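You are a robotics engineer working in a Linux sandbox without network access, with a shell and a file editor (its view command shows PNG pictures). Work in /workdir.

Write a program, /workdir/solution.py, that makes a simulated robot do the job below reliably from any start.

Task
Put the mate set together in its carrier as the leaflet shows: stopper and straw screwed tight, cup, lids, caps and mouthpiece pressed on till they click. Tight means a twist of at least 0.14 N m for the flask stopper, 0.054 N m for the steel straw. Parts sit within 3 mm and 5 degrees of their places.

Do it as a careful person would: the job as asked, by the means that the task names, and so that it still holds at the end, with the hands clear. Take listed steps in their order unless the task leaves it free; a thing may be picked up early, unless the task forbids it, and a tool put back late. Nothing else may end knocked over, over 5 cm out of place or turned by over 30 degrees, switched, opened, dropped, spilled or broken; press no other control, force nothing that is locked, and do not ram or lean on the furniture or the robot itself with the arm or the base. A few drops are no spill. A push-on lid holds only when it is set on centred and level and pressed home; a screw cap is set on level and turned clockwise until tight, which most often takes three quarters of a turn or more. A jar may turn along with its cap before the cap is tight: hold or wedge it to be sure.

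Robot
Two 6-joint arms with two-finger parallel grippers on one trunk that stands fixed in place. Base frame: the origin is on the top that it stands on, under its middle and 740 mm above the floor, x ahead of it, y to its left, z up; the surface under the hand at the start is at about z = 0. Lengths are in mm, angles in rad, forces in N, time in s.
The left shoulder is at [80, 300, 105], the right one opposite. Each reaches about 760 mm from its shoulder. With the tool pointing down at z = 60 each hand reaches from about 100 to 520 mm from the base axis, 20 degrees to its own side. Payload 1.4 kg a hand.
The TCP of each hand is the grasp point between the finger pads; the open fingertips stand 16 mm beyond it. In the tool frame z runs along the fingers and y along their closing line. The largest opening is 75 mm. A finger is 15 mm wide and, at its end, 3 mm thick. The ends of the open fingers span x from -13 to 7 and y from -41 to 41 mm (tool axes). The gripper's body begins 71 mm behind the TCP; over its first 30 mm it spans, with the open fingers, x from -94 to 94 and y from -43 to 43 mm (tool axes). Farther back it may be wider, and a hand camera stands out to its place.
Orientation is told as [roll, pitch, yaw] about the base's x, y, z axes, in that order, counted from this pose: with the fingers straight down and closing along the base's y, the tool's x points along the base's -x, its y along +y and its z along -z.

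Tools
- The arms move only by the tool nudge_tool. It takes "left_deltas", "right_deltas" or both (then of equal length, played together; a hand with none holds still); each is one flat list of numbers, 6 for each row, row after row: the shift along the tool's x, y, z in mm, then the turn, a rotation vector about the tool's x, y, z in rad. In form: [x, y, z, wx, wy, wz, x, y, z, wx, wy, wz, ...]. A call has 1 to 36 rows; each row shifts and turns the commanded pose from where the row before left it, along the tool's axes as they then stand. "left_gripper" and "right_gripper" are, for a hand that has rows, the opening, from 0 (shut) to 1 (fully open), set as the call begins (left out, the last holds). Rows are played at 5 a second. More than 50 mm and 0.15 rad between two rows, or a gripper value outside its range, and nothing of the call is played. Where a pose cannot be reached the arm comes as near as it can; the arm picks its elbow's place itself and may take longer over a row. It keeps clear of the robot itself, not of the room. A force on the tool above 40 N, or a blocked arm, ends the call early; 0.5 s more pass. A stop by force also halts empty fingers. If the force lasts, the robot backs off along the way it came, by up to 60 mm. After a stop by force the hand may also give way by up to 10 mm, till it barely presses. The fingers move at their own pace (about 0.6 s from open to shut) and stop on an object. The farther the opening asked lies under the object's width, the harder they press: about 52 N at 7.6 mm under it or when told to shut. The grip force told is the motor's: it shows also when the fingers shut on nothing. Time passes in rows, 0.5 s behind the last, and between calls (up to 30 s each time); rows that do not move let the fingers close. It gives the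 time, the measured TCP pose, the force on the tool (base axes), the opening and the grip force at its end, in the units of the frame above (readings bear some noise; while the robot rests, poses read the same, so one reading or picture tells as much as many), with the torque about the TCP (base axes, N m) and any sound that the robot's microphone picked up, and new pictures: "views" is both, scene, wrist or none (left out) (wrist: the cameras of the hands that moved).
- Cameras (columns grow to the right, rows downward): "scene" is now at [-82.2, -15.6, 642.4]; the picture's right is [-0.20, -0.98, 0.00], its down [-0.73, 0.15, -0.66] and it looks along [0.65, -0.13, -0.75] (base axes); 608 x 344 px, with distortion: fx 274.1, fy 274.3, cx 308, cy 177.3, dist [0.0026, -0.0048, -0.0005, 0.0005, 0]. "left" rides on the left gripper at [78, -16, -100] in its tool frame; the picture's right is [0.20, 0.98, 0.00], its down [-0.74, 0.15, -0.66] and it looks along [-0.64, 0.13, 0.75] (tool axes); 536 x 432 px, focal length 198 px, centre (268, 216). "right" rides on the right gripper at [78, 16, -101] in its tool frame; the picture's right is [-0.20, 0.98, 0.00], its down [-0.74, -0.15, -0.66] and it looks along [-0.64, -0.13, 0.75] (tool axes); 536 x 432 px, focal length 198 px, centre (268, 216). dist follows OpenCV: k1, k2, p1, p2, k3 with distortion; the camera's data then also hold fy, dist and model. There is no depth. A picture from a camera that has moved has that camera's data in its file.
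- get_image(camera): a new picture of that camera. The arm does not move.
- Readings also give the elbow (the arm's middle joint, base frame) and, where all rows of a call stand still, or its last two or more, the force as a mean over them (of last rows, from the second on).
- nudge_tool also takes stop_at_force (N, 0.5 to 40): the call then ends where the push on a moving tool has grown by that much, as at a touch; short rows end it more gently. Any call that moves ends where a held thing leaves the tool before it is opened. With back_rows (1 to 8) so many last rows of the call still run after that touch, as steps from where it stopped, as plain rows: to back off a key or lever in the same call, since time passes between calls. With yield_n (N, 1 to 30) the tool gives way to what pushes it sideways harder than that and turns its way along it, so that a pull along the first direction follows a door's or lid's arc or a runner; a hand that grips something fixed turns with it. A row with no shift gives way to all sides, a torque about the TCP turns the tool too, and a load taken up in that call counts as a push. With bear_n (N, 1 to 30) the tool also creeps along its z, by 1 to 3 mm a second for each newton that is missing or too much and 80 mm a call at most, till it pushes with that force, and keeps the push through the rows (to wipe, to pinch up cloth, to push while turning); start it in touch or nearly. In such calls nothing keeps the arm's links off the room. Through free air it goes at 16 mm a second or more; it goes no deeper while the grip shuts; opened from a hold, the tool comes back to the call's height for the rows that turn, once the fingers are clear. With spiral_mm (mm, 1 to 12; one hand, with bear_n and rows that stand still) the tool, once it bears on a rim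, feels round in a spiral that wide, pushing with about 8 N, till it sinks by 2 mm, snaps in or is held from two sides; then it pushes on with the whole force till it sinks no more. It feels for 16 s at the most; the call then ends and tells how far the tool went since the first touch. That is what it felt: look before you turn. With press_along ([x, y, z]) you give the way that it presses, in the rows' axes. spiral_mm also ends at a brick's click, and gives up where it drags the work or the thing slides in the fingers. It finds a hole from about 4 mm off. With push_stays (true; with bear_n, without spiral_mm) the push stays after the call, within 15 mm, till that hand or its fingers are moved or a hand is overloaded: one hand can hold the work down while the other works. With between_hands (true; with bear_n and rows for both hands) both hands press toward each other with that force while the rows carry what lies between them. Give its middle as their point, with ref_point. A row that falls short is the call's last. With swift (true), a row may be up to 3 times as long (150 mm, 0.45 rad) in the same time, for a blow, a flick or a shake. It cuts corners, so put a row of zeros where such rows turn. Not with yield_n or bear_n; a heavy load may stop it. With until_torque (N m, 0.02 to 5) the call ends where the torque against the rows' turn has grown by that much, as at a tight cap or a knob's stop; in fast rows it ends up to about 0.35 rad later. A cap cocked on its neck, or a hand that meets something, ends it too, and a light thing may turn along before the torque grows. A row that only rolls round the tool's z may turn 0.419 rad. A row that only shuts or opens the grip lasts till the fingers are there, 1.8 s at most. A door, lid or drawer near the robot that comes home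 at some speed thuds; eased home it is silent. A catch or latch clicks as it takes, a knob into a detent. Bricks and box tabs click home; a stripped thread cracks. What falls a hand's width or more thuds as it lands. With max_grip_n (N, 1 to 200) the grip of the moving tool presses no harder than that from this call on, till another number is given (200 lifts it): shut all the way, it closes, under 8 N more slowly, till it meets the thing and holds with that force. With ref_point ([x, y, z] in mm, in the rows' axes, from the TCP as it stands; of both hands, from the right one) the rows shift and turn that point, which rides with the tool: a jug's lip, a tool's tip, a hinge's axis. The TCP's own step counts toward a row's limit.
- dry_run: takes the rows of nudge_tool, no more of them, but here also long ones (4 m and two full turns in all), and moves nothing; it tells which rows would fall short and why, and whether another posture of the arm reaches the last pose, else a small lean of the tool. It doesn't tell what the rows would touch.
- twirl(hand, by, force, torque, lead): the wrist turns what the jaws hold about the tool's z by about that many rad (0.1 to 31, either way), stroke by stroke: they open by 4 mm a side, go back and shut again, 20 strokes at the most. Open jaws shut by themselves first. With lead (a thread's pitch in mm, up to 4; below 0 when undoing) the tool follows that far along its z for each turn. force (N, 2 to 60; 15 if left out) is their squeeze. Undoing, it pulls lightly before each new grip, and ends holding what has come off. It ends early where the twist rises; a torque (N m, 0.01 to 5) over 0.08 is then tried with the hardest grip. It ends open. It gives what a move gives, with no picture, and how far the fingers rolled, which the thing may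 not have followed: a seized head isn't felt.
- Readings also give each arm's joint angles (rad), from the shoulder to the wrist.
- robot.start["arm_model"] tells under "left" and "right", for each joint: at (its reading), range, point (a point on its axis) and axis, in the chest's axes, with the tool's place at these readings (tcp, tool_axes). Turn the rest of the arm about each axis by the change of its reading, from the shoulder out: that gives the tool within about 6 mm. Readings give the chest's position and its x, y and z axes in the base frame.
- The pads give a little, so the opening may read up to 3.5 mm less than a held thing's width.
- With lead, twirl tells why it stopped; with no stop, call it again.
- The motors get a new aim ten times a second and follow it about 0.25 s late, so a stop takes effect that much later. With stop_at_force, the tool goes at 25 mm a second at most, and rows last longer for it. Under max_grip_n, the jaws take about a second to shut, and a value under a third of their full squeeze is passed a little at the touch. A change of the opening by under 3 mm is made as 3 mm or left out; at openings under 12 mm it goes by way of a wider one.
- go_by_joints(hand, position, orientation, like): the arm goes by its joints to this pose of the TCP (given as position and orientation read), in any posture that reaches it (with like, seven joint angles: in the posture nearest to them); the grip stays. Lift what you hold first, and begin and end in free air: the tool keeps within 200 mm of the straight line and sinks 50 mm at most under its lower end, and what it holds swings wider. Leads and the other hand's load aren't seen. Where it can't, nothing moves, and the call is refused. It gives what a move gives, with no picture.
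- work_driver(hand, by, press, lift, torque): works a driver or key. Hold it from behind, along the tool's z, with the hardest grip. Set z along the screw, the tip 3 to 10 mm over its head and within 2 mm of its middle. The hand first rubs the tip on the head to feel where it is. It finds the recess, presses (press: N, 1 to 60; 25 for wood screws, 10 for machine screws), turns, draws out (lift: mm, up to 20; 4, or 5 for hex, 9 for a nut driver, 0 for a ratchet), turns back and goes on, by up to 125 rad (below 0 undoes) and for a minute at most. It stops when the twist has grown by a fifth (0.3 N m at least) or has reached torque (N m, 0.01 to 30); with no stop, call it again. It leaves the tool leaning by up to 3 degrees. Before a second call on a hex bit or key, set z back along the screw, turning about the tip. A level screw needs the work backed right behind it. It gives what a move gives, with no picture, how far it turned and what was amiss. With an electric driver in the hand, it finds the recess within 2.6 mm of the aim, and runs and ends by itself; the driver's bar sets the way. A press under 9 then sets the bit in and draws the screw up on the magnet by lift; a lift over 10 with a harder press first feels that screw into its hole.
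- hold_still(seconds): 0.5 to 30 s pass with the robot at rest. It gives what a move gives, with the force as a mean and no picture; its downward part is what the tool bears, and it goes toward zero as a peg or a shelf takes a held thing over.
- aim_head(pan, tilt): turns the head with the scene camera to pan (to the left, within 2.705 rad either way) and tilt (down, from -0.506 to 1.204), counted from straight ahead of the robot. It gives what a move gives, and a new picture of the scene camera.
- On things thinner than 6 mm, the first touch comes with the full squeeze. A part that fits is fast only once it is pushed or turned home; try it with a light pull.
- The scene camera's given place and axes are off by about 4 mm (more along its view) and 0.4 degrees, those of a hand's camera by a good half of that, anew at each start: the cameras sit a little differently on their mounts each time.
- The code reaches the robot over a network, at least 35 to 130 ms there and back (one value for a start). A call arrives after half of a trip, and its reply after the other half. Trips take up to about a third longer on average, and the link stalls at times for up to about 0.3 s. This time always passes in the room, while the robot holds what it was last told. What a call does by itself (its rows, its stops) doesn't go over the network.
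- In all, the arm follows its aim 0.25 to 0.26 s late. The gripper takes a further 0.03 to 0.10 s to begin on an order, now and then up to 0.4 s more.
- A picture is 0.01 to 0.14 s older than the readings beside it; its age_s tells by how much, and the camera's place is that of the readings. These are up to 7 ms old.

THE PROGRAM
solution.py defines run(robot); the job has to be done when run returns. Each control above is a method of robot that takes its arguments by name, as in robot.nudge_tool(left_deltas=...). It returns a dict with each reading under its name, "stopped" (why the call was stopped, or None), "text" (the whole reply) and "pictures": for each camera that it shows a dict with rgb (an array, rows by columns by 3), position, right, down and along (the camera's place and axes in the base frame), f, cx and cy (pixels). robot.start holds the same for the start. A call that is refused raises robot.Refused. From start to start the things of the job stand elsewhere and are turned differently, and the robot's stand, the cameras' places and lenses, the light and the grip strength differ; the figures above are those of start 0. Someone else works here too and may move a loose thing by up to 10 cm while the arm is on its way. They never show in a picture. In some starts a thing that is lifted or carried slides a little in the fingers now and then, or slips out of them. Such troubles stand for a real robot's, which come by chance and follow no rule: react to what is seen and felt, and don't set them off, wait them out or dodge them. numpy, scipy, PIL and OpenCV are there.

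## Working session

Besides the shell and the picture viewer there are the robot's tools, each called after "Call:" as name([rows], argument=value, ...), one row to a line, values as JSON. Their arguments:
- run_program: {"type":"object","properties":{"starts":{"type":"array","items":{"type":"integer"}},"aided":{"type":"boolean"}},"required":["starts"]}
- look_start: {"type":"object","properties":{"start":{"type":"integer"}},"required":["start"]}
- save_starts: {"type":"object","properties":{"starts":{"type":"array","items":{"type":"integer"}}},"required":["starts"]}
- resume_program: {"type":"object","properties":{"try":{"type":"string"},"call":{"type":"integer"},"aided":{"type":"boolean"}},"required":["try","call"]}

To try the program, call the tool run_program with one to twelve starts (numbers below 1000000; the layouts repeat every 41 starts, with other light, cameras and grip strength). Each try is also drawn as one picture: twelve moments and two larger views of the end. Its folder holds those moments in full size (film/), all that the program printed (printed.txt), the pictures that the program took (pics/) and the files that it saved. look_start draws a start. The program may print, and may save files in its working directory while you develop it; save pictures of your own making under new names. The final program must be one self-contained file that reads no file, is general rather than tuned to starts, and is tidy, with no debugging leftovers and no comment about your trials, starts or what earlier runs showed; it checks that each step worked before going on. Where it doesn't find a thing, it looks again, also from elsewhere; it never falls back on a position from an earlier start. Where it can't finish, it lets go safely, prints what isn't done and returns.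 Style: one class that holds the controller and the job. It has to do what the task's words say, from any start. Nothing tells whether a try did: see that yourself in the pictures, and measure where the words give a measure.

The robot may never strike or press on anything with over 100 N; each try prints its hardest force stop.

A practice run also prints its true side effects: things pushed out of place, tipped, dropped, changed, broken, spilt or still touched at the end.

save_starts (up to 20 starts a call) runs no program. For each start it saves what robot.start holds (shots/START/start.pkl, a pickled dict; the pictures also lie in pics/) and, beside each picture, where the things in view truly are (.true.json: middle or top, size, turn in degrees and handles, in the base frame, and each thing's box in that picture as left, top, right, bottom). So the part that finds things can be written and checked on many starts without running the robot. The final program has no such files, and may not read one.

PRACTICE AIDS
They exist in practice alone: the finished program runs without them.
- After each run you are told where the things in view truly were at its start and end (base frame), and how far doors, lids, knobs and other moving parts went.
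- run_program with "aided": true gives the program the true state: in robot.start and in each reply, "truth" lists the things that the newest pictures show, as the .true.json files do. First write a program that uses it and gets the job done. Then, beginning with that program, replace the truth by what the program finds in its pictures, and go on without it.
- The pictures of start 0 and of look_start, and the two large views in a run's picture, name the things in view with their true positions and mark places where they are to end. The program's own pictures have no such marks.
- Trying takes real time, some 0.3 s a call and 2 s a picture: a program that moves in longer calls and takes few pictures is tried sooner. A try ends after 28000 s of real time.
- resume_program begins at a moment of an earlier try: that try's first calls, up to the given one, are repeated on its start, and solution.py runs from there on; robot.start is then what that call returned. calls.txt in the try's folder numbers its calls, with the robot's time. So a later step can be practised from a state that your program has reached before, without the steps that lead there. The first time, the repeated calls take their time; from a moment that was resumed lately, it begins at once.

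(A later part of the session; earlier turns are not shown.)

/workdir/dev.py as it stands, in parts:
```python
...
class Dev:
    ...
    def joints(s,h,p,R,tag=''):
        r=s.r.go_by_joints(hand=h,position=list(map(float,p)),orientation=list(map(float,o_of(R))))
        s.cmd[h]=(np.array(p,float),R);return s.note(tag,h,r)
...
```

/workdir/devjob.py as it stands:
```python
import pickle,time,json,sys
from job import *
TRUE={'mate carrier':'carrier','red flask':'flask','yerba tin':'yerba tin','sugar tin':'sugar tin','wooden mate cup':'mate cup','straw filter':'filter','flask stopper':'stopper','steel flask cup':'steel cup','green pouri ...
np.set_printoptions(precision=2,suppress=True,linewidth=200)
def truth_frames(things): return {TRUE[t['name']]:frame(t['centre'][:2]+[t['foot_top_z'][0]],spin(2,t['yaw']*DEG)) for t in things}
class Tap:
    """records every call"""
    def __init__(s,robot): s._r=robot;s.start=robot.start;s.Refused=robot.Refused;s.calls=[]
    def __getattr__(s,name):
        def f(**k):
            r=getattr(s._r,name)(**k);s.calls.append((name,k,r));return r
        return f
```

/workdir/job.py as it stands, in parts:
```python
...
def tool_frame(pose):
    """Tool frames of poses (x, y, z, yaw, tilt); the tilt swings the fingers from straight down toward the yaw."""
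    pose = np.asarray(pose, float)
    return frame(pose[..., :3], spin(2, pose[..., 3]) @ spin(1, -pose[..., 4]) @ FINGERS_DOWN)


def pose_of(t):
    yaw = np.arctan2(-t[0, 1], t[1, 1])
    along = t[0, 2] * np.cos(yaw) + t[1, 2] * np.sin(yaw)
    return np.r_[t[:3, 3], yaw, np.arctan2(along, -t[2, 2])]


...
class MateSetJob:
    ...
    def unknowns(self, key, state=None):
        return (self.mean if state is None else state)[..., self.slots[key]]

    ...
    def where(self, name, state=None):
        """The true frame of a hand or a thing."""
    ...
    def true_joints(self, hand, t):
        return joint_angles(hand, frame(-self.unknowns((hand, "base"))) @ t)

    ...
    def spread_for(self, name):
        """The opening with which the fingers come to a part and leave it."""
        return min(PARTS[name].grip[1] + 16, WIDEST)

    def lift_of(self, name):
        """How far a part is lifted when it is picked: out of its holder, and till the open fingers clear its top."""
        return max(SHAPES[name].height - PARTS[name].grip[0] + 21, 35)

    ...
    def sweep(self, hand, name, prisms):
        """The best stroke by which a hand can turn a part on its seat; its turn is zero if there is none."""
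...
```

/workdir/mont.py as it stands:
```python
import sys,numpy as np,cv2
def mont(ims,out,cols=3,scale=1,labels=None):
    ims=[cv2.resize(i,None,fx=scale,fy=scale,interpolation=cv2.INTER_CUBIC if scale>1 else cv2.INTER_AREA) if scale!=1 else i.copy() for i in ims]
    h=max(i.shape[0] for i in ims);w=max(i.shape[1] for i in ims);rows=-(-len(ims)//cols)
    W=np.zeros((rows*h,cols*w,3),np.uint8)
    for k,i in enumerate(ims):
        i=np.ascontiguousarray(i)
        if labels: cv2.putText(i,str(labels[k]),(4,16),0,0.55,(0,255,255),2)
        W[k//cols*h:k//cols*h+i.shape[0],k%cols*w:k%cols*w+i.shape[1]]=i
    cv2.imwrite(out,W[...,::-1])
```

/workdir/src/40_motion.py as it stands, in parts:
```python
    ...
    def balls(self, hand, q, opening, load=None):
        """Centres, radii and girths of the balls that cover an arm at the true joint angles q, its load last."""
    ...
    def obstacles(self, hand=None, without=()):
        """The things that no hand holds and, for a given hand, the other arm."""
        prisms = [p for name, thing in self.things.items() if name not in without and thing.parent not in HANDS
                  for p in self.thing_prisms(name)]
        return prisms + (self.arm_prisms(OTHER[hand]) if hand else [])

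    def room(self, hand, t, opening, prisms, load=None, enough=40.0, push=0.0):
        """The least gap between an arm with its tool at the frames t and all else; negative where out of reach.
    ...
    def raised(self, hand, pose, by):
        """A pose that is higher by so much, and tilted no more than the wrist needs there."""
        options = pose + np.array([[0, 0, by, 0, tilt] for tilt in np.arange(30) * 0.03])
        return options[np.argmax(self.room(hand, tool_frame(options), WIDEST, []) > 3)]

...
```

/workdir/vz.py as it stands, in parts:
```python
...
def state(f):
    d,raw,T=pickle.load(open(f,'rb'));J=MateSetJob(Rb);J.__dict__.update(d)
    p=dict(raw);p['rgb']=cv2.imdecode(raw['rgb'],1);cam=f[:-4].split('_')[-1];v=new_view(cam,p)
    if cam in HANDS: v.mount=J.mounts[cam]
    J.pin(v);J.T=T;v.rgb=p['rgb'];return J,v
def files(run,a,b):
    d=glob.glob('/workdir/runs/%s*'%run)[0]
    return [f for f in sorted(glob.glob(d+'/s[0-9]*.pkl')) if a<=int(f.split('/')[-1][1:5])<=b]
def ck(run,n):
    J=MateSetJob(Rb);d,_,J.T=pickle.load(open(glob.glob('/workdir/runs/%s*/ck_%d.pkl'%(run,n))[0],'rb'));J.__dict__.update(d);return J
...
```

```bash
cd /workdir; cat src/60_handling.py src/80_job.py dv.py
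```

```text
    # ------------------------------------------------------------------------------------------------------ handling

    def look(self, *hands):
        """Updates the estimate from the hands' cameras; gives, for each thing, the best support that it found."""
        self.views, support = self.snap(*hands), {}
        for view in self.views:
            for name, fit in self.observe(view).items():
                support[name] = max(support.get(name, 0), fit.support)
        return support

    def grasp_frame(self, name, pose):
        """The tool frame, at the yaw and tilt of the pose, that grips a part."""
        return tool_frame(pinching(name, self.where(name), *pose[3:]))

    def reach(self, hand, name, pose):
        """Brings the open fingers down round a part."""
        self.park(OTHER[hand])
        hover = self.raised(hand, pose, self.lift_of(name) + 3)
        self.travel(hand, hover, self.spread_for(name))
        clear = frame((SHAPES[name].height - PARTS[name].grip[0] + 12) * UP)
        for _ in range(2):
            if self.look(hand).get(name, 0) < SEEN:
                self.missed.add(name)
                raise Setback(f"the {name} is not where it was")
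            if self.recheck(self.views):
                raise Setback("a thing was moved")
            self.settle(hand, clear @ self.grasp_frame(name, hover), within=1.2, tries=2)
        if not self.move(hand, frame(5 * UP) @ self.grasp_frame(name, pose), stride=8):
            raise Setback(f"the {hand} hand was stopped at the {name}")
        self.look(hand)
        self.settle(hand, self.grasp_frame(name, pose), PINCH * UP, within=0.7, tries=3)

    def grips(self, hand, name):
        return -6 < self.opening[hand] - PARTS[name].grip[1] < 2.5

    def pick(self, name, leg):
        """Grips a part and lifts it."""
        hand = leg.hand
        self.reach(hand, name, leg.pick)
        self.look(hand)
        self.set_fingers(hand, 0, max_grip_n=PARTS[name].squeeze)
        if not self.grips(hand, name):
            self.missed.add(name)
            raise Setback(f"the fingers missed the {name}")
        parent, t = self.things[name].parent, self.where(name)
        back = SimpleNamespace(base=parent, seat=np.linalg.inv(self.where(parent)) @ t, depth=22.0 * (name == "straw"), rest=0.0)
        self.way_back = SimpleNamespace(hand=hand, place=leg.pick, goal=back)
        t[:3, 3] -= self.where(hand)[:3, 1] * to_local(self.where(hand), to_world(t, [0, 0, PARTS[name].grip[0]]))[1]
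        self.put(name, t, [1, 1, 1.5, 0.025, 0.025, 0.05 * (name == "filter")], hand)
        self.move(hand, frame(self.lift_of(name) * UP) @ self.where(hand), stride=12)
        self.check_load(name, [hand])

    def check_load(self, name, cameras):
        """Makes sure that the first of these hands still has a part, and sees how the part lies in the fingers."""
        for slack in (1, 3, 6):
            if not self.grips(cameras[0], name):
                raise Setback(f"the {name} slipped out of the fingers")
            self.loosen(name, slack * np.array([0.8, 0.8, 1.5, 0.03, 0.03, 0.03 * (name == "filter")]))
            if self.look(*cameras).get(name, 0) > 0.45:
                break

    def seat_of(self, goal, height=0.0):
        return self.where(goal.base) @ goal.seat @ frame(height * UP)

    def offset(self, name, goal):
        """A part's place in the frame of a seat, and its lean."""
        t = np.linalg.inv(self.seat_of(goal)) @ self.where(name)
        return t[:3, 3], np.arccos(min(t[2, 2], 1))

    def carrying_frame(self, name, leg, height):
        """The tool frame, at about the leg's yaw, that holds the part at this height over the leg's goal."""
        t, grip = self.seat_of(leg.goal, height), np.linalg.inv(self.where(name)) @ self.where(leg.hand)
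        turn = wrapped(leg.place[3] - pose_of(t @ grip)[3])
        return t @ standing(0, 0, np.pi * round(turn / np.pi) if name == "filter" else turn) @ grip

    def watch(self, name, leg):
        """Brings the free hand's camera to see the mouth of a seat from the side; tells whether it can."""
        hand, target = OTHER[leg.hand], self.seat_of(leg.goal, leg.goal.depth)[:3, 3]
        prisms = (self.obstacles() + self.arm_prisms(leg.hand, margin=30)
                  + self.arm_prisms(leg.hand, self.carrying_frame(name, leg, 0), WIDEST, 30))
        poses, lenses = self.viewpoints(hand, target, prisms, 130, 330, 0.2, 0.8)
        across = unit((self.where(leg.hand) @ MOUNTS[leg.hand])[:3, 3] - target)
        merits = -np.linalg.norm(lenses - target, axis=1) / 120 - np.abs(unit(lenses - target) @ across) ** 2
        solids = self.robot_solids(hand)
        marks = np.r_[target + (SHAPES[name].radius + 2) * CIRCLE, target + [[0, 0, 15], [0, 0, 30]]]
        best = np.argsort(-merits)[:25]
        shown = [1 - self.hidden(solids, lenses[k], marks, [name]).mean() for k in best]
        for k in best[np.argsort(-merits[best] - 3 * np.array(shown))][:3]:
            if self.passes(hand, poses[k]):
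                self.travel(hand, poses[k], WIDEST)
                return True
        return False

    def line_up(self, name, leg, cameras):
        """Brings the held part to just above its goal, centred and level."""
        hand, depth = leg.hand, leg.goal.depth
        entry = self.entry_of(name, leg.goal) - 8
        for height in [entry] + [depth + 3.5] * 4:
            foot = to_local(self.where(hand), self.where(name)[:3, 3])
            self.settle(hand, self.carrying_frame(name, leg, height), foot, 0.45 if depth else 2)
            self.loosen(name, [0.3, 0.3, 0.3, 0.006, 0.006, 0])
            self.look(*cameras)
            place, lean = self.offset(name, leg.goal)
            if np.linalg.norm(place[:2]) < (0.55 if depth else 3) and lean < 1.2 * DEG and height < depth + 8:
                break

    def lower(self, name, leg):
        """Lowers the held part till it rests on something, and bears on it lightly."""
        hand, goal = leg.hand, leg.goal
        start, end = self.offset(name, goal)[0][2], goal.rest - (2 if goal.depth else 12)
        for height in np.linspace(start, end, int((start - end) / 6) + 2)[1:]:
            self.move(hand, self.carrying_frame(name, leg, height), stride=2.5)
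            if not self.grips(hand, name):
                raise Setback(f"the {name} slipped out of the fingers")
            if self.offset(name, goal)[0][2] > height + 4.5:
                break
        self.move(hand, self.carrying_frame(name, leg, self.offset(name, goal)[0][2]), push=3, stride=4)

    def deliver(self, name, leg):
        """Carries the held part to its goal and lowers it till it rests there; gives the cameras that see it."""
        hand, goal, cameras = leg.hand, leg.goal, [leg.hand]
        self.park(OTHER[hand])
        self.travel(hand, pose_of(self.carrying_frame(name, leg, self.entry_of(name, goal))))
        for attempt in range(4):
            if goal.depth and self.watch(name, leg):
                cameras = [hand, OTHER[hand]]
            if goal.base in PARTS:
                self.loosen(goal.base, [0.5, 0.5, 0.3, 0.008, 0.008, 0])
            self.check_load(name, cameras)
            if self.recheck(self.views):
                raise Setback("a thing was moved")
            if name == "filter" and attempt:
                self.orient(name, self.views)
            if self.room(hand, self.carrying_frame(name, leg, 8), PARTS[name].grip[1], self.obstacles(without=[goal.base])) < 0:
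                raise Setback(f"no room for the hand with the {name}")
            self.line_up(name, leg, cameras)
            self.lower(name, leg)
            if not goal.depth:
                return cameras
            self.loosen(name, [0.3, 0.3, 0.8, 0.006, 0.006, 0])
            self.look(*cameras)
            if self.offset(name, goal)[0][2] < goal.rest + min(0.6 * (goal.depth - goal.rest), 5):
                return cameras
            self.move(hand, self.carrying_frame(name, leg, self.entry_of(name, goal)), stride=8)
        raise Setback(f"the {name} does not go into its place")

    def let_go(self, hand, name, base):
        """Opens the fingers round a part, which from then on moves with the base, and draws the hand up."""
        self.lag[hand] = np.zeros(6)
        self.move(hand, self.where(hand))
        self.put(name, self.where(name), [0.8, 0.8, 1.5, 0.02, 0.02, 0.05 * (name == "filter")], base)
        self.set_fingers(hand, self.spread_for(name))
        self.rise(hand, self.lift_of(name))

    def set_down(self, name, leg):
        """Stands the held part at a goal where it stays loose."""
        cameras = self.deliver(name, leg)
        self.let_go(leg.hand, name, leg.goal.base)
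        self.look(*cameras)

    def press(self, name, leg):
        """Presses the held part home, harder and harder till it clicks."""
        hand = leg.hand
        self.sounds.clear()
        for attempt in range(3):
            cameras = self.deliver(name, leg)
            t = self.carrying_frame(name, leg, 0)
            for push in np.linspace(6, FIRMEST, 8):
                if "snap" not in self.sounds and not self.move(hand, t, push=push, stride=6):
                    break
            self.move(hand, t, stride=8)
            if "snap" in self.sounds:
                self.let_go(hand, name, leg.goal.base)
                self.look(*cameras)
                return
            self.move(hand, self.carrying_frame(name, leg, self.entry_of(name, leg.goal)), stride=8)
        raise Setback(f"the {name} does not click")

    def stroke(self, hand, axis, start, turn, push, **options):
        """Turns the tool clockwise from the frame start about the z axis of a frame, pushing down; gives its last frame."""
        share = np.linspace(0, 1, int(abs(turn) / 0.11) + 3)[1:]
        aims = axis @ frame(np.zeros((len(share), 3)), spin(2, -turn * share)) @ np.linalg.inv(axis) @ start
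        if self.command(hand, self.command_for(hand, aims, push), **options):
            return aims[-1]
        if "until_torque" not in options:
            raise Setback(f"the {hand} hand was stopped in a turn")
        return self.where(hand)

    def start_thread(self, name, leg):
        """Sets the held part into its thread and turns it as far as the hand can."""
        hand = leg.hand
        cameras = self.deliver(name, leg)
        axis, start = self.seat_of(leg.goal), self.carrying_frame(name, leg, leg.goal.rest)
        turns = np.arange(1, 13) * 0.1
        arc = axis @ frame(np.zeros((len(turns), 3)), spin(2, -turns)) @ np.linalg.inv(axis) @ start
        prisms = self.obstacles(hand, without=[leg.goal.base])
        free = np.minimum(*(self.room(hand, frame(z * UP) @ arc, self.spread_for(name), prisms) for z in (0, self.lift_of(name)))) > 3
        turn = 0.1 * np.cumprod(free).sum()
        if turn:
            self.move(hand, self.stroke(hand, axis, start, turn, 3))
        self.let_go(hand, name, leg.goal.base)
        self.look(*cameras)

    def hold(self, hand, name, pose):
        """Grips a thing from the side, at the height, yaw and tilt of the pose."""
        self.travel(hand, pose_of(tool_frame(pose) @ frame(-55 * UP)), WIDEST)
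        self.look(hand)
        t = self.where(name)
        t = tool_frame(np.r_[to_world(t, [0, 0, pose[2] - t[2, 3]]), pose[3:]])
        self.settle(hand, t @ frame(-50 * UP), within=1.0, tries=2)
        self.move(hand, t, stride=10)
        self.set_fingers(hand, 0, max_grip_n=45)
        return t

    def screw(self, name):
        """Turns a part that stands in its thread till it is tight, the flask held by the other hand where that can reach."""
        part, prisms = PARTS[name], self.obstacles(without=[name, PARTS[name].base])
        sweeps = [self.sweep(hand, name, prisms) for hand in HANDS]
        sweeps += [sweep for hand in HANDS if part.base == "flask" for sweep in self.held_sweeps(hand, name)]
        sweep = max(sweeps, key=lambda sweep: sweep.merit)
        if not sweep.turn:
            raise Setback(f"no room to turn the {name}")
        hand = sweep.hand
        self.reach(hand, name, sweep.start)
        holding = None if sweep.hold is None else self.hold(OTHER[hand], part.base, sweep.hold)
        try:
            self.tighten(name, sweep, wedged=part.base == "flask" and holding is None)
        finally:
            if holding is not None:
                self.set_fingers(OTHER[hand], WIDEST)
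                self.move(OTHER[hand], holding @ frame(-55 * UP), stride=12)
        self.rise(hand, self.lift_of(name))
        self.loosen(part.base, [0.5, 0.5, 0.3, 0.008, 0.008, 0])
        self.look(hand)

    def tighten(self, name, sweep, wedged):
        """Turns a part stroke by stroke till the twist has twice been well over what it must be.

        A wedged base is pressed onto its floor, so that it does not turn along before the part is tight.
        """
        part, hand, twists = PARTS[name], sweep.hand, []
        axis = self.seat_of(part)
        end = self.stroke(hand, axis, self.grasp_frame(name, sweep.start), sweep.turn, 0, rest=4, opening=part.grip[1] + 10)
        idle = self.reading[hand + "_wrist_torque"][2]
        for count in range(int(35 / sweep.turn)):
            self.stroke(hand, axis, end, wrapped(pose_of(end)[3] - sweep.start[3]), 0)
            if count % 3 == 2:
                self.loosen(name, [0, 0, 1, 0, 0, 0])
                self.look(hand)
            axis, left = self.seat_of(part), self.offset(name, part)[0][2]
            start = tool_frame(pinching(name, axis @ frame(left * UP), *sweep.start[3:]))
            self.move(hand, start, opening=0, max_grip_n=part.squeeze, rest=5)
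            if not self.grips(hand, name):
                raise Setback(f"the fingers missed the {name}")
            end = self.stroke(hand, axis, start, sweep.turn, 3 + wedged * (21 if left < 2 else 5), rest=4, until_torque=2.2 * part.twist)
            twist = 2 * part.twist if self.reading["stopped"] else self.reading[hand + "_wrist_torque"][2] - idle
            twists.append(twist * (left < 2))
            self.move(hand, end, stride=10)
            self.set_fingers(hand, part.grip[1] + 10)
            self.things[name].local[2, 3] -= np.clip(left, 0, part.pitch * sweep.turn / (2 * np.pi))
            if len(twists) > 1 and min(twists[-2:]) > 1.4 * part.twist:
                return
        if np.mean(twists[-4:]) < part.twist:
            raise Setback(f"the {name} does not get tight")

    # ------------------------------------------------------------------------------------------------------- the job

    def assemble(self, name):
        """Brings a part to its seat, makes it fast and checks that it sits there."""
        part = PARTS[name]
        for _ in range(4):
            if name in self.things and self.things[name].parent == part.base and name not in self.missed:
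                break
            self.find(name)
            if name == "filter":
                self.orient(name, self.look_around(to_world(self.where(name), 22 * UP), 60, 120, 220, 0.35, 0.9))
            leg = self.plan(name)
            self.pick(name, leg)
            {"loose": self.set_down, "push": self.press, "screw": self.start_thread}[part.fit if leg.goal is part else "loose"](name, leg)
        if part.fit == "screw":
            self.screw(name)
        place, lean = self.offset(name, part)
        if name in self.missed or np.linalg.norm(place) > 2.8 or lean > 4 * DEG:
            raise Setback(f"the {name} does not sit in its place")
        self.left.remove(name)

    def recover(self):
        """Empties the hands safely and takes them up."""
        for hand in HANDS:
            name = self.held(hand)
            if name and self.grips(hand, name):
                self.set_down(name, self.way_back)
            elif name:
                self.put(name, standing(*self.where(name)[:2, 3]), [8, 8, 0.05, 0, 0, 0])
                self.missed.add(name)
            if self.opening[hand] < WIDEST - 5 and self.reading[hand + "_gripper_force"] > 3:
                self.set_fingers(hand, min(self.opening[hand] + 16, WIDEST))
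            self.rise(hand, np.clip(250 - self.where(hand)[2, 3], 5, 50))

    def run(self):
        """Does the steps in their order; a part that fails is tried again after the others of its step."""
        left, reason = self.left, None
        self.survey()
        for step in STEPS:
            for name in [name for _ in range(2) for name in step for _ in range(3)]:
                if name in left:
                    try:
                        self.assemble(name)
                    except Setback as setback:
                        reason = setback
                        self.recover()
            if set(step) & set(left):
                break
        for hand in HANDS:
            self.park(hand)
        print(f"Not done: {', '.join(left)} ({reason})." if left else "The mate set is put together.")


def run(robot):
    MateSetJob(robot).run()
"""dev harness: logging, checkpoints, truth comparison"""
import os,resource,traceback,builtins
from devjob import *
from replay import draw
def log(*a):
    with open('log.txt','a') as f: print(*a,file=f)
class Tap:
    def __init__(s,robot): s._r=robot;s.start=robot.start;s.Refused=robot.Refused;s.n=0;s.truth={};s.note(robot.start);s.wait=0
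    def note(s,r):
        for t in r.get('truth',[]):
            if t['name'] in TRUE: s.truth[TRUE[t['name']]]=t
    def __getattr__(s,name):
        def f(**k):
            t0=time.time();r=getattr(s._r,name)(**k);s.wait+=time.time()-t0;s.n+=1;s.note(r);s.last=r
            with open('replies.txt','a') as f: print(s.n,name,{a:(b if not a.endswith('deltas') else len(b)//6) for a,b in k.items()},'|',' ; '.join('%s %s'%(a,b) for a,b in r.items() if a not in('text','pictures','truth') and not a.startswith(('chest','head','left joints','right joints'))),file=f)
            x={a:b for a,b in r.items() if not a.startswith(('left_','right_','chest','head','left joints','right joints')) and a not in('t','text','pictures','truth','stops so far') and b}
            if x: log('   ',s.n,'!!',r['stopped'] or x)
            return r
        return f
SKIP=('robot','views','reading','t0','F','rng')
class Dev(MateSetJob):
    shots=0;quiet=False
    def __init__(s,robot):
        super().__init__(Tap(robot));s.t0=time.time()
    def save(s,tag):
        pickle.dump(({k:v for k,v in s.__dict__.items() if k not in SKIP},s.robot.n,s.robot.truth),open('ck_%d.pkl'%s.robot.n,'wb'));log('CK',tag,'call',s.robot.n,'%.0fs wait %.0f cpu %.0f t %.0f rss %d'%(time.time()-s.t0,s.robot.wait,time.process_time(),s.reading['t'],resource.getrusage(0).ru_maxrss/1000))
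    def load(s,path):
        d,s.robot.n,T=pickle.load(open(path,'rb'));s.__dict__.update(d);s.robot.truth={**T,**s.robot.truth};s.take_reading(s.robot.start)
    def view_from(s,camera,picture):
        v=super().view_from(camera,picture);v.raw={k:(cv2.imencode('.png',x)[1] if k=='rgb' else x) for k,x in picture.items()};return v
    def orient(s,name,views):
        y=heading(s.where(name))/DEG;r=super().orient(name,views);log('   ',s.robot.n,'orient %d views %.0f -> %.0f'%(len(views),y,heading(s.where(name))/DEG),s.yaws(name),np.array(r));return r
    def lower(s,name,leg):
        super().lower(name,leg);s.tell(name,'lowered '+s.force(leg.hand))
    def observe(s,view,names=None):
        pickle.dump(({k:v for k,v in s.__dict__.items() if k not in SKIP},view.raw,s.robot.truth),open('s%04d_%s.pkl'%(s.robot.n,view.camera),'wb'))
        F=super().observe(view,names);s.shots+=1;s.F=F
        im=np.ascontiguousarray(draw(view,[f for f in F.values()],1));cv2.imwrite('o%04d_%s.jpg'%(s.robot.n,view.camera),im[...,::-1],[1,90])
        with open('fits.txt','a') as f: print(s.robot.n,view.camera,' '.join('%s:%d/%.2f/%.1f'%(n,f.count,f.support,f.surprise)+'!'*int(not f.good) for n,f in F.items()),file=f)
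        return F
    def settle(s,h,t,point=(0,0,0),within=0.6,tries=4):
        n=s.robot.n;m=super().settle(h,t,point,within,tries)
        log('   ',s.robot.n,'settle',s.robot.n-n,'calls miss %.2f'%m,'lag',(s.lag[h]*1e3).round(0))
        return m
    def yaws(s,*names): return ' '.join('%s yaw %.0f z %.0f tilt %s xy %s'%(n,t['yaw'],t['foot_top_z'][0],t['tilt'],t['centre'][:2]) for n in names if n in s.robot.truth for t in [s.robot.truth[n]])
    def true_off(s,name):
        T=s.robot.truth;b=PARTS[name].base
        if name in T and b in T:
            tb=frame(T[b]['centre'][:2]+[T[b]['foot_top_z'][0]],spin(2,T[b]['yaw']*DEG))@PARTS[name].seat
            return 'true %s dz %.1f tilt %s'%((np.array(T[name]['centre'][:2])-tb[:2,3]).round(0),T[name]['foot_top_z'][0]-tb[2,3],T[name]['tilt'])
        return ''
    def tell(s,name,tag=''):
        p,l=s.offset(name,PARTS[name])
        log('   ',s.robot.n,name,tag,'off',p.round(1),'lean %.1f'%(l/DEG),s.true_off(name))
    def force(s,h): r=s.reading;return 'F%s T%s op %.1f g %.0f'%(np.array(r[h+'_ft_force']).round(0),np.array(r[h+'_wrist_torque']),r[h+'_opening'],r[h+'_gripper_force'])
    def errors(s):
        T=s.robot.truth
        return ' '.join('%s:%.0f'%(n,np.linalg.norm(s.where(n)[:2,3]-T[n]['centre'][:2])) if n in s.things else n+':NONE' for n in T if n not in s.things or np.linalg.norm(s.where(n)[:2,3]-T[n]['centre'][:2])>6)
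    def survey(s):
        super().survey();log('survey',s.errors());s.save('survey')
    def assemble(s,name):
        log(s.robot.n,'ASSEMBLE',name)
        try: super().assemble(name)
        except Setback as e:
            log(s.robot.n,'SETBACK',name,':',e,'|',s.errors(),'| missed',s.missed);raise
        s.tell(name,'DONE');s.save(name)
    def plan(s,name):
        t0=time.process_time();leg=super().plan(name);log('   ',s.robot.n,'plan',leg.hand,'merit %.1f'%leg.merit,leg.pick,leg.place,leg.goal.base,'%.1fs'%(time.process_time()-t0));return leg
    def pick(s,name,leg):
        super().pick(name,leg);log('   ',s.robot.n,'picked',s.force(leg.hand),s.yaws(name),'pinch',to_local(s.where(name),to_world(s.where(leg.hand),PINCH*UP)).round(1))
    def line_up(s,name,leg,cameras):
        super().line_up(name,leg,cameras);s.tell(name,'lined up %d cams'%len(cameras))
    def deliver(s,name,leg):
        r=super().deliver(name,leg);s.tell(name,'delivered');return r
    def stand(s,name,t):
        if name in s.things: log('   ',s.robot.n,'relocated',name,'by %.0f'%np.linalg.norm((s.where(name)-t)[:2,3]),s.yaws(name),t[:2,3])
        super().stand(name,t)
    def stroke(s,hand,axis,start,turn,push,**o):
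        r=super().stroke(hand,axis,start,turn,push,**o)
        if turn>0: log('   ',s.robot.n,'stroke %.1f push %.0f'%(turn,push),s.force(hand),'z %.1f'%s.where(hand)[2,3])
        return r
    def let_go(s,hand,name,base):
        super().let_go(hand,name,base)
    def recover(s):
        super().recover();s.save('recover')
def go(robot,ck=None,f=None):
    J=Dev(robot)
    if ck: J.load(ck);J.survey=lambda:None
    try: (f or Dev.run)(J)
    except Exception: log(traceback.format_exc());print(traceback.format_exc()[-600:])
    log('END',J.errors());J.save('end')
```

```bash
cd /workdir; cat devjob.py vz.py rp.py lg.sh build.py; grep -h '!!' runs/024_start*/log.txt | cut -c1-260 | grep -v "heard" | head -20
```

```text
import pickle,time,json,sys
from job import *
TRUE={'mate carrier':'carrier','red flask':'flask','yerba tin':'yerba tin','sugar tin':'sugar tin','wooden mate cup':'mate cup','straw filter':'filter','flask stopper':'stopper','steel flask cup':'steel cup','green pouring lid':'green lid','green spout cap':'green cap','yellow pouring lid':'yellow lid','yellow spout cap':'yellow cap','steel straw':'straw','blue mouthpiece':'mouthpiece','straw holder':'holder','leaflet':'leaflet'}
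np.set_printoptions(precision=2,suppress=True,linewidth=200)
def truth_frames(things): return {TRUE[t['name']]:frame(t['centre'][:2]+[t['foot_top_z'][0]],spin(2,t['yaw']*DEG)) for t in things}
class Tap:
    """records every call"""
    def __init__(s,robot): s._r=robot;s.start=robot.start;s.Refused=robot.Refused;s.calls=[]
    def __getattr__(s,name):
        def f(**k):
            r=getattr(s._r,name)(**k);s.calls.append((name,k,r));return r
        return f
"""vz.py RUN a b name [cols] [half]: crops round a thing, with the state's outline before the fit, and the truth"""
import sys,glob
from dv import *
from mont import mont
class Rb: start=pickle.load(open('/workdir/shots/0/start.pkl','rb'));Refused=Exception
def state(f):
    d,raw,T=pickle.load(open(f,'rb'));J=MateSetJob(Rb);J.__dict__.update(d)
    p=dict(raw);p['rgb']=cv2.imdecode(raw['rgb'],1);cam=f[:-4].split('_')[-1];v=new_view(cam,p)
    if cam in HANDS: v.mount=J.mounts[cam]
    J.pin(v);J.T=T;v.rgb=p['rgb'];return J,v
def files(run,a,b):
    d=glob.glob('/workdir/runs/%s*'%run)[0]
    return [f for f in sorted(glob.glob(d+'/s[0-9]*.pkl')) if a<=int(f.split('/')[-1][1:5])<=b]
def ck(run,n):
    J=MateSetJob(Rb);d,_,J.T=pickle.load(open(glob.glob('/workdir/runs/%s*/ck_%d.pkl'%(run,n))[0],'rb'));J.__dict__.update(d);return J
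if __name__=='__main__':
    name=sys.argv[4];cols=int(sys.argv[5]) if len(sys.argv)>5 else 5;h=int(sys.argv[6]) if len(sys.argv)>6 else 50;ims=[];L=[]
    for f in files(sys.argv[1],int(sys.argv[2]),int(sys.argv[3])):
        J,v=state(f)
        if name not in J.things: continue
        c=to_local(v.lens,to_world(J.where(name),[[0,0,SHAPES[name].height/2]]))
        if not in_picture(v,c)[0]: continue
        c=pixels(v,c)[0];k=150/h;M=np.array([[k,0,150-k*c[0]],[0,k,150-k*c[1]]]);im=cv2.warpAffine(v.rgb,M,(300,300),flags=cv2.INTER_CUBIC)
        F=J.fit(v,name)
        if F:
            for p,a in zip(F.trace.at,F.agreeing): cv2.circle(im,tuple((M@[*p,1]).round().astype(int).tolist()),1,(0,255,0) if a>.5 else (255,0,0),-1)
        if v.camera in HANDS: im=im[::-1,::-1].copy()
        ims.append(im);L.append(f.split('/')[-1][2:-4]+(' %.2f'%F.support if F else '')+(' t%d'%J.T[name]['tilt'] if name in J.T else ''))
    mont(ims,'v/a.png',cols,1,L)
import sys,re,glob
d=glob.glob('runs/%s*'%sys.argv[1])[0];a,b=int(sys.argv[2]),int(sys.argv[3]);H=sys.argv[4:] or ['left','right']
for l in open(d+'/replies.txt'):
    n=int(l.split()[0])
    if a<=n<=b:
        head,rest=l.split(' | ',1);kv=rest.strip().split(' ; ')
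        o=[head.replace('nudge_tool ','').replace('_deltas','').replace("'",'').replace('_gripper','G')]
        for x in kv:
            for h in H:
                for k,s in(('_position','p'),('_orientation','o'),('_ft_force','F'),('_opening','op'),('_joint angles','q')):
                    if x.startswith(h+k) and (h in head or len(H)==1): o.append(s+x[len(h+k):].replace(', ',' '))
            if not x.startswith(('left_','right_','t ','stopped None','stops so')): o.append(x[:160])
        print(' '.join(o))
#!/bin/bash
# lg.sh RUN [from] [to]
grep -v -e settle -e "{'stops so far': [0-9]*}" /workdir/runs/$1*/log.txt | awk -v a=${2:-0} -v b=${3:-99999} '{n=($1=="CK")?last:$1+0; if($1!="CK" && n>0) last=n; if(last>=a && last<=b) print}' | sed 's/^ *//' | cut -c1-${W:-170}
import glob
s=''.join(open(f).read() for f in sorted(glob.glob('/workdir/src/*.py')))
open('/workdir/job.py','w').write(s)
    26 !! {'left hand out of reach, approached as far as the arm can': 'row 3 (row 3: joint 4 at its end (1 is at the shoulder); short by 1.0 mm and 0.087 rad)'}
    26 !! {'left hand out of reach, approached as far as the arm can': 'row 3 (row 3: joint 4 at its end (1 is at the shoulder); short by 0.0 mm and 0.105 rad)'}
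    296 !! stopped in row 3 (left hand): the torque grew by the amount asked; the commanded pose is now the measured one
    301 !! stopped in row 3 (left hand): the torque grew by the amount asked; the commanded pose is now the measured one
    24 !! {'left hand out of reach, approached as far as the arm can': 'row 3 (row 3: joint 4 at its end (1 is at the shoulder); short by 1.0 mm and 0.087 rad)'}
    301 !! stopped in row 8 (left hand): the torque grew by the amount asked; the commanded pose is now the measured one
    306 !! stopped in row 3 (left hand): the torque grew by the amount asked; the commanded pose is now the measured one
    26 !! {'left hand out of reach, approached as far as the arm can': 'row 3 (row 3: joint 4 at its end (1 is at the shoulder); short by 2.0 mm and 0.122 rad)'}
    273 !! {'right hand out of reach, approached as far as the arm can': 'row 1 (row 1: the arm would meet the other arm; short by 6.0 mm and 0.017 rad)'}
    274 !! {'right hand out of reach, approached as far as the arm can': 'row 1 (row 1: the arm would meet the other arm; short by 9.0 mm and 0.017 rad)'}
    275 !! {'right hand out of reach, approached as far as the arm can': 'row 1 (row 1: the arm would meet the other arm; short by 8.0 mm and 0.017 rad)'}
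    277 !! {'right hand out of reach, approached as far as the arm can': 'row 1 (row 1: joint 4 at its end (1 is at the shoulder); short by 11.0 mm and 0.017 rad)'}
    278 !! {'right hand out of reach, approached as far as the arm can': 'row 1 (row 1: the arm would meet the other arm; short by 8.0 mm and 0.035 rad)'}
    279 !! {'right hand out of reach, approached as far as the arm can': 'row 1 (row 1: the arm would meet the other arm; short by 10.0 mm and 0.017 rad)'}
    280 !! {'right hand out of reach, approached as far as the arm can': 'row 1 (row 1: the arm would meet the other arm; short by 9.0 mm and 0.017 rad)'}
    282 !! {'right hand out of reach, approached as far as the arm can': 'row 1 (row 1: joint 4 at its end (1 is at the shoulder); short by 10.0 mm and 0.017 rad)'}
    283 !! {'right hand out of reach, approached as far as the arm can': 'row 1 (row 1: joint 4 at its end (1 is at the shoulder); short by 9.0 mm and 0.035 rad)'}
    284 !! {'right hand out of reach, approached as far as the arm can': 'row 1 (row 1: joint 4 at its end (1 is at the shoulder); short by 9.0 mm and 0.035 rad)'}
    285 !! {'right hand out of reach, approached as far as the arm can': 'row 1 (row 1: joint 4 at its end (1 is at the shoulder); short by 9.0 mm and 0.035 rad)'}
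    287 !! {'right hand out of reach, approached as far as the arm can': 'row 1 (row 1: joint 4 at its end (1 is at the shoulder); short by 10.0 mm and 0.017 rad)'}
```

```bash
cd /workdir; cat t6.py; cat lay.py; ls runs/024_start0 | grep ck_; ls runs/024_start7 | grep ck_; du -sh runs; df -h . | tail -1
```

```text
from lay import *
for s in map(int,sys.argv[1:]):
    if s==24: continue
    class Rb: start=pickle.load(open(f'shots/{s}/start.pkl','rb'));Refused=Exception
    J=MateSetJob(Rb);T=all_truth(s);o=[];t0=time.time()
    for n,t in T.items(): J.put(n,t if n not in STORED else T['holder']@STORED[n],[1]*6)
    for n,p in PARTS.items():
        w=''
        if n in T:
          for k in range(3):
            try: leg=J.plan(n)
            except Setback: w+='FAIL';break
            w+='%s%.0f/%.0f'%(leg.hand[0].upper(),leg.pick[4]*10,leg.merit)
            if leg.seated: break
            w+='>';J.put(n,leg.end,[1]*6)
        J.put(n,J.where(p.base)@p.seat,[1]*6,p.base);o.append(n[:1]+n.split()[-1][:2]+':'+w)
    print(s,' '.join(o),'%.0fs'%(time.time()-t0),flush=True)
from devjob import *
def all_truth(s):
    T={}
    for c in ('scene','left','right'): T.update(truth_frames(json.load(open(f'/workdir/shots/{s}/pics/000_{c}.true.json'))['things']))
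    return T
if __name__=='__main__':
  for s in range(41):
    T=all_truth(s);c=T['carrier'];o=[]
    for x in(-124.8,146.5):
        p=to_world(c,[x,0,0]);o.append('(%4.0f %4.0f) L%3.0f R%3.0f'%(*p[:2],*[np.linalg.norm((p-arm_base(h))[:2]) for h in HANDS]))
    p=T['holder'][:3,3] if 'holder' in T else np.zeros(3)
    print(s,'flask',o[0],'slot',o[1],'holder (%4.0f %4.0f) L%3.0f R%3.0f'%(*p[:2],*[np.linalg.norm((p-arm_base(h))[:2]) for h in HANDS]),16-len(T))
  print('min..max tilt for r,z');R=np.arange(100,800,50);print('    ',' '.join('%9d'%r for r in R))
  for z in(20,60,100,140,170,200,230,260,300):
    o=[]
    for r in R:
        tl=np.arange(-.6,1.6,.02);P=np.tile([60+r,299.9,z,0,0.],(len(tl),1));P[:,4]=tl;q=joint_angles('left',tool_frame(P));ok=(np.minimum(q-JOINT_LOW,JOINT_HIGH-q).min(1)>.06)
        o.append('%4.1f,%4.1f'%(tl[ok][0],tl[ok][-1]) if ok.any() else '    -    ')
    print('%4d'%z,' '.join(o))
ck_128.pkl
ck_178.pkl
ck_220.pkl
ck_222.pkl
ck_25.pkl
ck_274.pkl
ck_312.pkl
ck_352.pkl
ck_395.pkl
ck_454.pkl
ck_525.pkl
ck_565.pkl
ck_73.pkl
ck_164.pkl
ck_211.pkl
ck_245.pkl
ck_247.pkl
ck_25.pkl
ck_350.pkl
ck_356.pkl
ck_412.pkl
ck_452.pkl
ck_495.pkl
ck_534.pkl
ck_578.pkl
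ck_618.pkl
ck_80.pkl
1.7G	runs
/dev/vda        252G  3.3G   78G   5% /
```

```bash
cd /workdir; ./lg.sh 024_start7 205 300 | head -60; cat > t9.py <<'E'
from vz import *
for f in files('024_start7',255,276):
    J,v=state(f)
    B={h:J.balls(h,J.joints[h],J.opening[h]) for h in HANDS}
    for h in HANDS: B[h]=(B[h][0]-J.unknowns((h,'base')),B[h][1])
    d=np.linalg.norm(B['left'][0][:,None]-B['right'][0],axis=-1)-B['left'][1][:,None]-B['right'][1]
    i,j=np.unravel_index(d.argmin(),d.shape)
    print(f[-16:],d.min().round(1),i,j,len(d),B['left'][0][i],B['right'][0][j],pose_of(J.where('left')),pose_of(J.where('right')))
E
python t9.py
```

```text
206 filter lowered F[-1.  0.  3.] T[0.04 0.04 0.02] op 12.8 g 20 off [ 0.1 -0.3 -0.1] lean 0.1 true [-1. -1.] dz 0.0 tilt 0
207 filter delivered off [ 0.7  0.3 -0. ] lean 0.1 true [-1.  0.] dz 0.0 tilt 0
211 filter DONE off [0.8 0.4 0.5] lean 0.1 true [-1.  0.] dz 0.0 tilt 0
CK filter call 211 443s wait 379 cpu 48 t 495 rss 478
211 ASSEMBLE straw
212 plan right merit 12.5 [ 379.81 -249.15   92.91    0.16    0.4 ] [ 136.7  -102.86  143.84    1.61    0.4 ] filter 0.1s
227 picked F[-2.  0. -1.] T[-0.02 -0.01 -0.02] op 14.0 g 32 straw yaw -90 z 78 tilt 0 xy [382.0, -252.0] pinch [ 0.6 -0.1 72.7]
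233 straw lined up 1 cams off [-0.  -0.2 13.3] lean 0.2 true [0. 2.] dz 12.8 tilt 2
236 straw lowered F[ 0. -1.  3.] T[ 0.03  0.   -0.01] op 14.0 g 32 off [-0.9  0.2  2.8] lean 0.4 true [0. 2.] dz 2.8 tilt 1
237 straw delivered off [-0.9 -0.1  2.8] lean 0.6 true [0. 2.] dz 2.8 tilt 1
238 stroke 1.0 push 3 F[1. 0. 3.] T[ 0.05 -0.02  0.05] op 14.0 g 32 z 144.7
243 SETBACK straw : no clear way for the right hand |  | missed set()
CK recover call 245 500s wait 430 cpu 54 t 567 rss 478
245 ASSEMBLE straw
245 SETBACK straw : no clear way for the right hand |  | missed set()
CK recover call 247 501s wait 431 cpu 54 t 569 rss 478
247 ASSEMBLE mouthpiece
248 plan right merit 11.9 [ 380.1  -298.26   50.69    0.01    0.4 ] [ 134.09 -102.34  197.59    1.21    0.4 ] straw 0.0s
265 picked F[ 0. -0. -1.] T[-0.01 -0.04  0.03] op 12.8 g 33 mouthpiece yaw -90 z 60 tilt 0 xy [381.0, -301.0] pinch [-0.9 -0.   8.7]
273 !! {'right hand out of reach, approached as far as the arm can': 'row 1 (row 1: the arm would meet the other arm; short by 6.0 mm and 0.017 rad)'}
274 !! {'right hand out of reach, approached as far as the arm can': 'row 1 (row 1: the arm would meet the other arm; short by 9.0 mm and 0.017 rad)'}
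275 !! {'right hand out of reach, approached as far as the arm can': 'row 1 (row 1: the arm would meet the other arm; short by 8.0 mm and 0.017 rad)'}
277 !! {'right hand out of reach, approached as far as the arm can': 'row 1 (row 1: joint 4 at its end (1 is at the shoulder); short by 11.0 mm and 0.017 rad)'}
278 !! {'right hand out of reach, approached as far as the arm can': 'row 1 (row 1: the arm would meet the other arm; short by 8.0 mm and 0.035 rad)'}
279 !! {'right hand out of reach, approached as far as the arm can': 'row 1 (row 1: the arm would meet the other arm; short by 10.0 mm and 0.017 rad)'}
280 !! {'right hand out of reach, approached as far as the arm can': 'row 1 (row 1: the arm would meet the other arm; short by 9.0 mm and 0.017 rad)'}
282 !! {'right hand out of reach, approached as far as the arm can': 'row 1 (row 1: joint 4 at its end (1 is at the shoulder); short by 10.0 mm and 0.017 rad)'}
283 !! {'right hand out of reach, approached as far as the arm can': 'row 1 (row 1: joint 4 at its end (1 is at the shoulder); short by 9.0 mm and 0.035 rad)'}
284 !! {'right hand out of reach, approached as far as the arm can': 'row 1 (row 1: joint 4 at its end (1 is at the shoulder); short by 9.0 mm and 0.035 rad)'}
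285 !! {'right hand out of reach, approached as far as the arm can': 'row 1 (row 1: joint 4 at its end (1 is at the shoulder); short by 9.0 mm and 0.035 rad)'}
287 !! {'right hand out of reach, approached as far as the arm can': 'row 1 (row 1: joint 4 at its end (1 is at the shoulder); short by 10.0 mm and 0.017 rad)'}
288 !! {'right hand out of reach, approached as far as the arm can': 'row 1 (row 1: joint 4 at its end (1 is at the shoulder); short by 9.0 mm and 0.052 rad)'}
289 !! {'right hand out of reach, approached as far as the arm can': 'row 1 (row 1: joint 4 at its end (1 is at the shoulder); short by 10.0 mm and 0.035 rad)'}
290 !! {'right hand out of reach, approached as far as the arm can': 'row 1 (row 1: joint 4 at its end (1 is at the shoulder); short by 10.0 mm and 0.035 rad)'}
291 mouthpiece lined up 2 cams off [ 1.8  0.4 19.1] lean 3.3 true [-1. -4.] dz 17.2 tilt 6
293 mouthpiece lowered F[-0. -1. -1.] T[ 0.03 -0.01 -0.01] op 12.4 g 31 off [ 1.8  0.4 19.1] lean 3.3 true [-1. -4.] dz 17.2 tilt 6
294 mouthpiece probe F[ 1. -0. -1.] T[ 0.03 -0.03  0.02] op 12.4 g 31 off [ 2.   0.7 19.1] lean 3.9 true [-1. -4.] dz 17.2 tilt 6
296 mouthpiece probe F[ 1. -1. -1.] T[-0.02  0.01  0.04] op 12.4 g 31 off [ 2.3  1.  19.2] lean 4.3 true [-1. -4.] dz 17.2 tilt 6
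298 mouthpiece probe F[-0.  0. -2.] T[ 0.02  0.02 -0.01] op 12.4 g 31 off [ 2.6  1.2 19.2] lean 4.7 true [-1. -4.] dz 17.2 tilt 6
300 mouthpiece probe F[ 0.  0. -1.] T[ 0.05  0.02 -0.02] op 12.4 g 31 off [ 2.8  1.4 19.3] lean 5.1 true [-1. -4.] dz 17.2 tilt 6
/s0257_right.pkl 431.9 7 6 104 [ 28.95 214.31 408.9 ] [ 106.49 -299.5   392.39] [138.05 538.94 307.04   1.24   0.71] [ 379.54 -297.99   55.78    0.01    0.4 ]
/s0260_right.pkl 431.7 7 6 104 [ 28.79 213.98 408.77] [ 107.99 -299.39  392.12] [137.95 538.93 307.34   1.24   0.71] [ 379.64 -297.91   50.67    0.      0.4 ]
/s0263_right.pkl 430.6 7 6 104 [ 28.8  214.03 408.78] [  99.05 -299.58  393.38] [137.95 538.93 307.44   1.24   0.71] [ 377.65 -297.89   77.92    0.      0.39]
/s0264_right.pkl 430.6 7 6 104 [ 28.8  214.03 408.78] [  98.91 -299.58  393.39] [137.95 538.94 307.44   1.24   0.71] [ 378.09 -297.59   78.16    0.01    0.39]
/s0265_right.pkl 430.6 7 6 104 [ 28.8  214.03 408.78] [  98.88 -299.58  393.39] [137.96 538.94 307.44   1.24   0.71] [ 378.14 -297.66   78.22    0.01    0.39]
7/s0268_left.pkl 40.5 69 15 104 [192.03   5.77 387.19] [160.71 -71.16 414.6 ] [241.8   -8.96 275.31  -1.65   0.97] [ 133.75 -106.01  221.35    1.21    0.41]
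/s0268_right.pkl 40.5 69 15 104 [192.03   5.77 387.19] [160.71 -71.16 414.6 ] [241.8   -8.96 275.31  -1.65   0.97] [ 133.57 -105.58  222.16    1.21    0.41]
7/s0271_left.pkl 11.3 69 15 104 [191.99   5.77 387.09] [171.51 -47.42 399.44] [240.88  -8.51 272.97  -1.65   0.97] [ 133.72 -101.73  212.14    1.21    0.3 ]
/s0271_right.pkl 11.3 69 15 104 [191.99   5.77 387.09] [171.51 -47.42 399.44] [240.85  -8.48 272.99  -1.65   0.97] [ 134.35 -101.85  212.02    1.21    0.3 ]
7/s0276_left.pkl 7.2 69 15 104 [192.09   5.87 386.99] [173.83 -44.13 397.27] [240.79  -8.51 272.75  -1.65   0.97] [ 134.94 -103.38  211.26    1.2     0.27]
/s0276_right.pkl 7.2 69 15 104 [192.09   5.87 386.99] [173.83 -44.13 397.27] [240.8   -8.51 272.75  -1.65   0.97] [ 134.58 -103.17  211.67    1.21    0.27]
```

```bash
cd /workdir; ./lg.sh 024_start0 175 280 | head -40; cat solution.py
```

```text
178 filter DONE off [ 0.7 -0.   0.1] lean 0.7 true [-0.  0.] dz 0.0 tilt 0
CK filter call 178 403s wait 341 cpu 47 t 429 rss 478
178 ASSEMBLE straw
179 plan right merit 12.7 [ 350.83 -451.88   93.37   -0.48    0.4 ] [ 256.79 -290.38  143.44    0.66    0.4 ] filter 0.0s
194 picked F[-2.  0. -2.] T[-0.01 -0.04 -0.02] op 13.8 g 30 straw yaw -112 z 79 tilt 0 xy [353.0, -457.0] pinch [-0.1 -0.  74.4]
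208 straw lined up 1 cams off [-0.1 -0.4 10.9] lean 0.2 true [-1.  1.] dz 11.8 tilt 2
211 straw lowered F[0. 2. 3.] T[-0.04  0.04 -0.04] op 13.8 g 30 off [ 0.7 -1.7  1.9] lean 0.1 true [-3.  0.] dz 2.8 tilt 2
212 straw delivered off [ 0.8 -1.5  2.3] lean 0.0 true [-3.  0.] dz 2.8 tilt 2
213 stroke 1.2 push 3 F[-2. -2.  3.] T[0.03 0.01 0.03] op 13.8 g 31 z 144.5
218 SETBACK straw : no clear way for the right hand |  | missed set()
CK recover call 220 473s wait 404 cpu 53 t 508 rss 478
220 ASSEMBLE straw
220 SETBACK straw : no clear way for the right hand |  | missed set()
CK recover call 222 474s wait 405 cpu 53 t 510 rss 478
222 ASSEMBLE mouthpiece
223 plan right merit 9.0 [ 329.59 -495.69   47.74   -0.63    0.9 ] [ 252.96 -284.9   193.96   -0.34    0.9 ] straw 0.0s
238 picked F[ 0. -0. -2.] T[-0.02  0.   -0.04] op 12.2 g 31 mouthpiece yaw -112 z 59 tilt 1 xy [334.0, -502.0] pinch [-0.3 -0.  10.2]
255 mouthpiece lined up 2 cams off [ 0.   0.3 16.4] lean 0.2 true [0. 1.] dz 16.2 tilt 2
259 mouthpiece lowered F[ 1. -2.  2.] T[ 0.04 -0.07  0.04] op 12.2 g 30 off [1.3 1.6 6.1] lean 0.5 true [1. 0.] dz 8.2 tilt 2
260 mouthpiece probe F[-1. -1.  1.] T[ 0.   -0.07 -0.01] op 12.2 g 31 off [1.3 0.8 8.3] lean 1.0 true [1. 0.] dz 8.2 tilt 2
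262 mouthpiece probe F[-0.  0.  4.] T[ 0.   -0.04 -0.04] op 12.2 g 30 off [0.2 1.  6.4] lean 0.2 true [0. 0.] dz 6.2 tilt 2
264 mouthpiece probe F[0. 1. 7.] T[ 0.01 -0.03  0.01] op 12.2 g 30 off [-0.8  0.   5.3] lean 0.2 true [ 0. -1.] dz 5.2 tilt 2
266 mouthpiece probe F[-0. -0. 10.] T[-0.04 -0.04  0.  ] op 12.2 g 31 off [-0.3  0.3  4. ] lean 0.2 true [0. 0.] dz 3.2 tilt 3
267 !! {'heard': 'snap'}
268 mouthpiece probe F[ 1. -1. 12.] T[-0.04 -0.12 -0.01] op 12.2 g 31 off [-0.2 -0.   0.6] lean 0.5 true [0. 0.] dz 0.2 tilt 3
269 mouthpiece delivered off [-0.1 -0.   0.5] lean 0.5 true [1. 0.] dz 0.2 tilt 3
274 mouthpiece DONE off [ 0.4 -0.   0.5] lean 0.7 true [0. 0.] dz 0.2 tilt 3
CK mouthpiece call 274 583s wait 506 cpu 62 t 606 rss 478
274 ASSEMBLE sugar tin
275 plan right merit 13.6 [ 522.5  -543.41   70.19   -0.48    0.4 ] [ 240.64 -168.82   84.25    0.63    0.4 ] carrier 0.2s
import sys,os
os.environ['OMP_NUM_THREADS']='1'
sys.path.insert(0,'/workdir')
from dv import *
import job
class X(Dev):
    def lower(s,name,leg):
        super().lower(name,leg);h=leg.hand
        if leg.goal is PARTS[name] and PARTS[name].fit=='push' and s.offset(name,leg.goal)[0][2]>4:
            for k in range(16):
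                s.look('left','right');z=s.offset(name,leg.goal)[0][2];s.tell(name,'probe '+s.force(h))
                if z<3 or 'snap' in s.sounds: break
                s.move(h,s.carrying_frame(name,leg,z),push=min(4+3*k,28),stride=4)
def f(J):
    J.survey()
    h='left';p=pose_of(J.where(h));a=J.aim[h]
    J.command(h,[J.command_for(h,tool_frame(p+[0,0,0,0,-0.6]))]);log('far',J.reading['left_position'],J.reading['left_orientation'])
    J.command(h,[a]);log('back',(J.read_frame(h)-a)[:3,3],rotation_vector(J.read_frame(h)[:3,:3].T@a[:3,:3]));J.aim[h]=a
    J.travel(h,p+[0,0,5,0,0])
    x=J.robot.start['right_position'][0]
    for name in ['flask','steel cup','filter','straw','mouthpiece','sugar tin','yellow lid','yellow cap','yerba tin','green lid','green cap']:
        for k in range(2):
            try: J.assemble(name);break
            except Setback: J.recover()
def run(robot):
    J=X(robot)
    try: f(J)
    except Exception: log(traceback.format_exc());print(traceback.format_exc()[-300:])
```

```bash
cd /workdir; cat > t9.py <<'E'
from vz import *
for run,n in (('024_start0',220),('024_start7',245)):
    J=ck(run,n);name='straw';prisms=J.obstacles(without=[name,'filter'])
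    for h in HANDS:
        s=J.sweep(h,name,prisms);print(h,s)
        if s.start is None: continue
        hov=J.raised(h,s.start,J.lift_of(name)+3);print(' hover',hov,J.room(h,tool_frame([hov]),J.spread_for(name),J.obstacles(h)),J.room(h,tool_frame([hov]),J.spread_for(name),[]),J.true_joints(h,tool_frame(hov)),pose_of(J.where(h)))
        print(J.room(h,tool_frame([pose_of(J.where(h))]),J.spread_for(name),J.obstacles(h)))
E
python t9.py
```

```text
left namespace(merit=np.float64(0.1700000000000001), hand='left', start=array([ 252.98, -281.38,  141.31,   -0.64,    1.1 ]), turn=np.float64(1.4000000000000001), hold=None)
 hover [ 252.98 -281.38  217.81   -0.64    1.1 ] [-44.39] [35.76] [-1.42  0.84  0.57  0.78 -0.68 -0.42] [130.91 538.42 296.01   1.24   0.71]
[40.]
right namespace(merit=np.float64(2.0), hand='right', start=array([ 260.3 , -288.21,  147.26,    1.07,    0.1 ]), turn=2.0, hold=None)
 hover [ 260.3  -288.21  223.76    1.07    0.1 ] [-43.6] [-43.6] [ 0.17 -0.15  1.55  1.68 -0.08 -0.9 ] [ 249.4  -287.93  252.45   -0.53    0.55]
[0.56]
left namespace(merit=np.float64(1.1), hand='left', start=array([134.8 , -95.16, 147.12,  -1.18,   0.3 ]), turn=np.float64(1.2000000000000002), hold=None)
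 hover [134.8  -95.16 223.62  -1.18   0.36] [-66.18] [3.03] [-1.38  0.48  0.81  1.5  -0.07 -0.19] [135.81 538.33 299.77   1.24   0.71]
[40.]
right namespace(merit=np.float64(2.0), hand='right', start=array([136.69, -99.05, 147.56,   2.21,   0.1 ]), turn=np.float64(2.0), hold=None)
 hover [136.69 -99.05 224.06   2.21   0.1 ] [-53.35] [-53.35] [ 1.26 -0.08  1.49  1.68 -0.08 -0.94] [136.47 -98.65 249.53   0.61   0.53]
[7.65]
```

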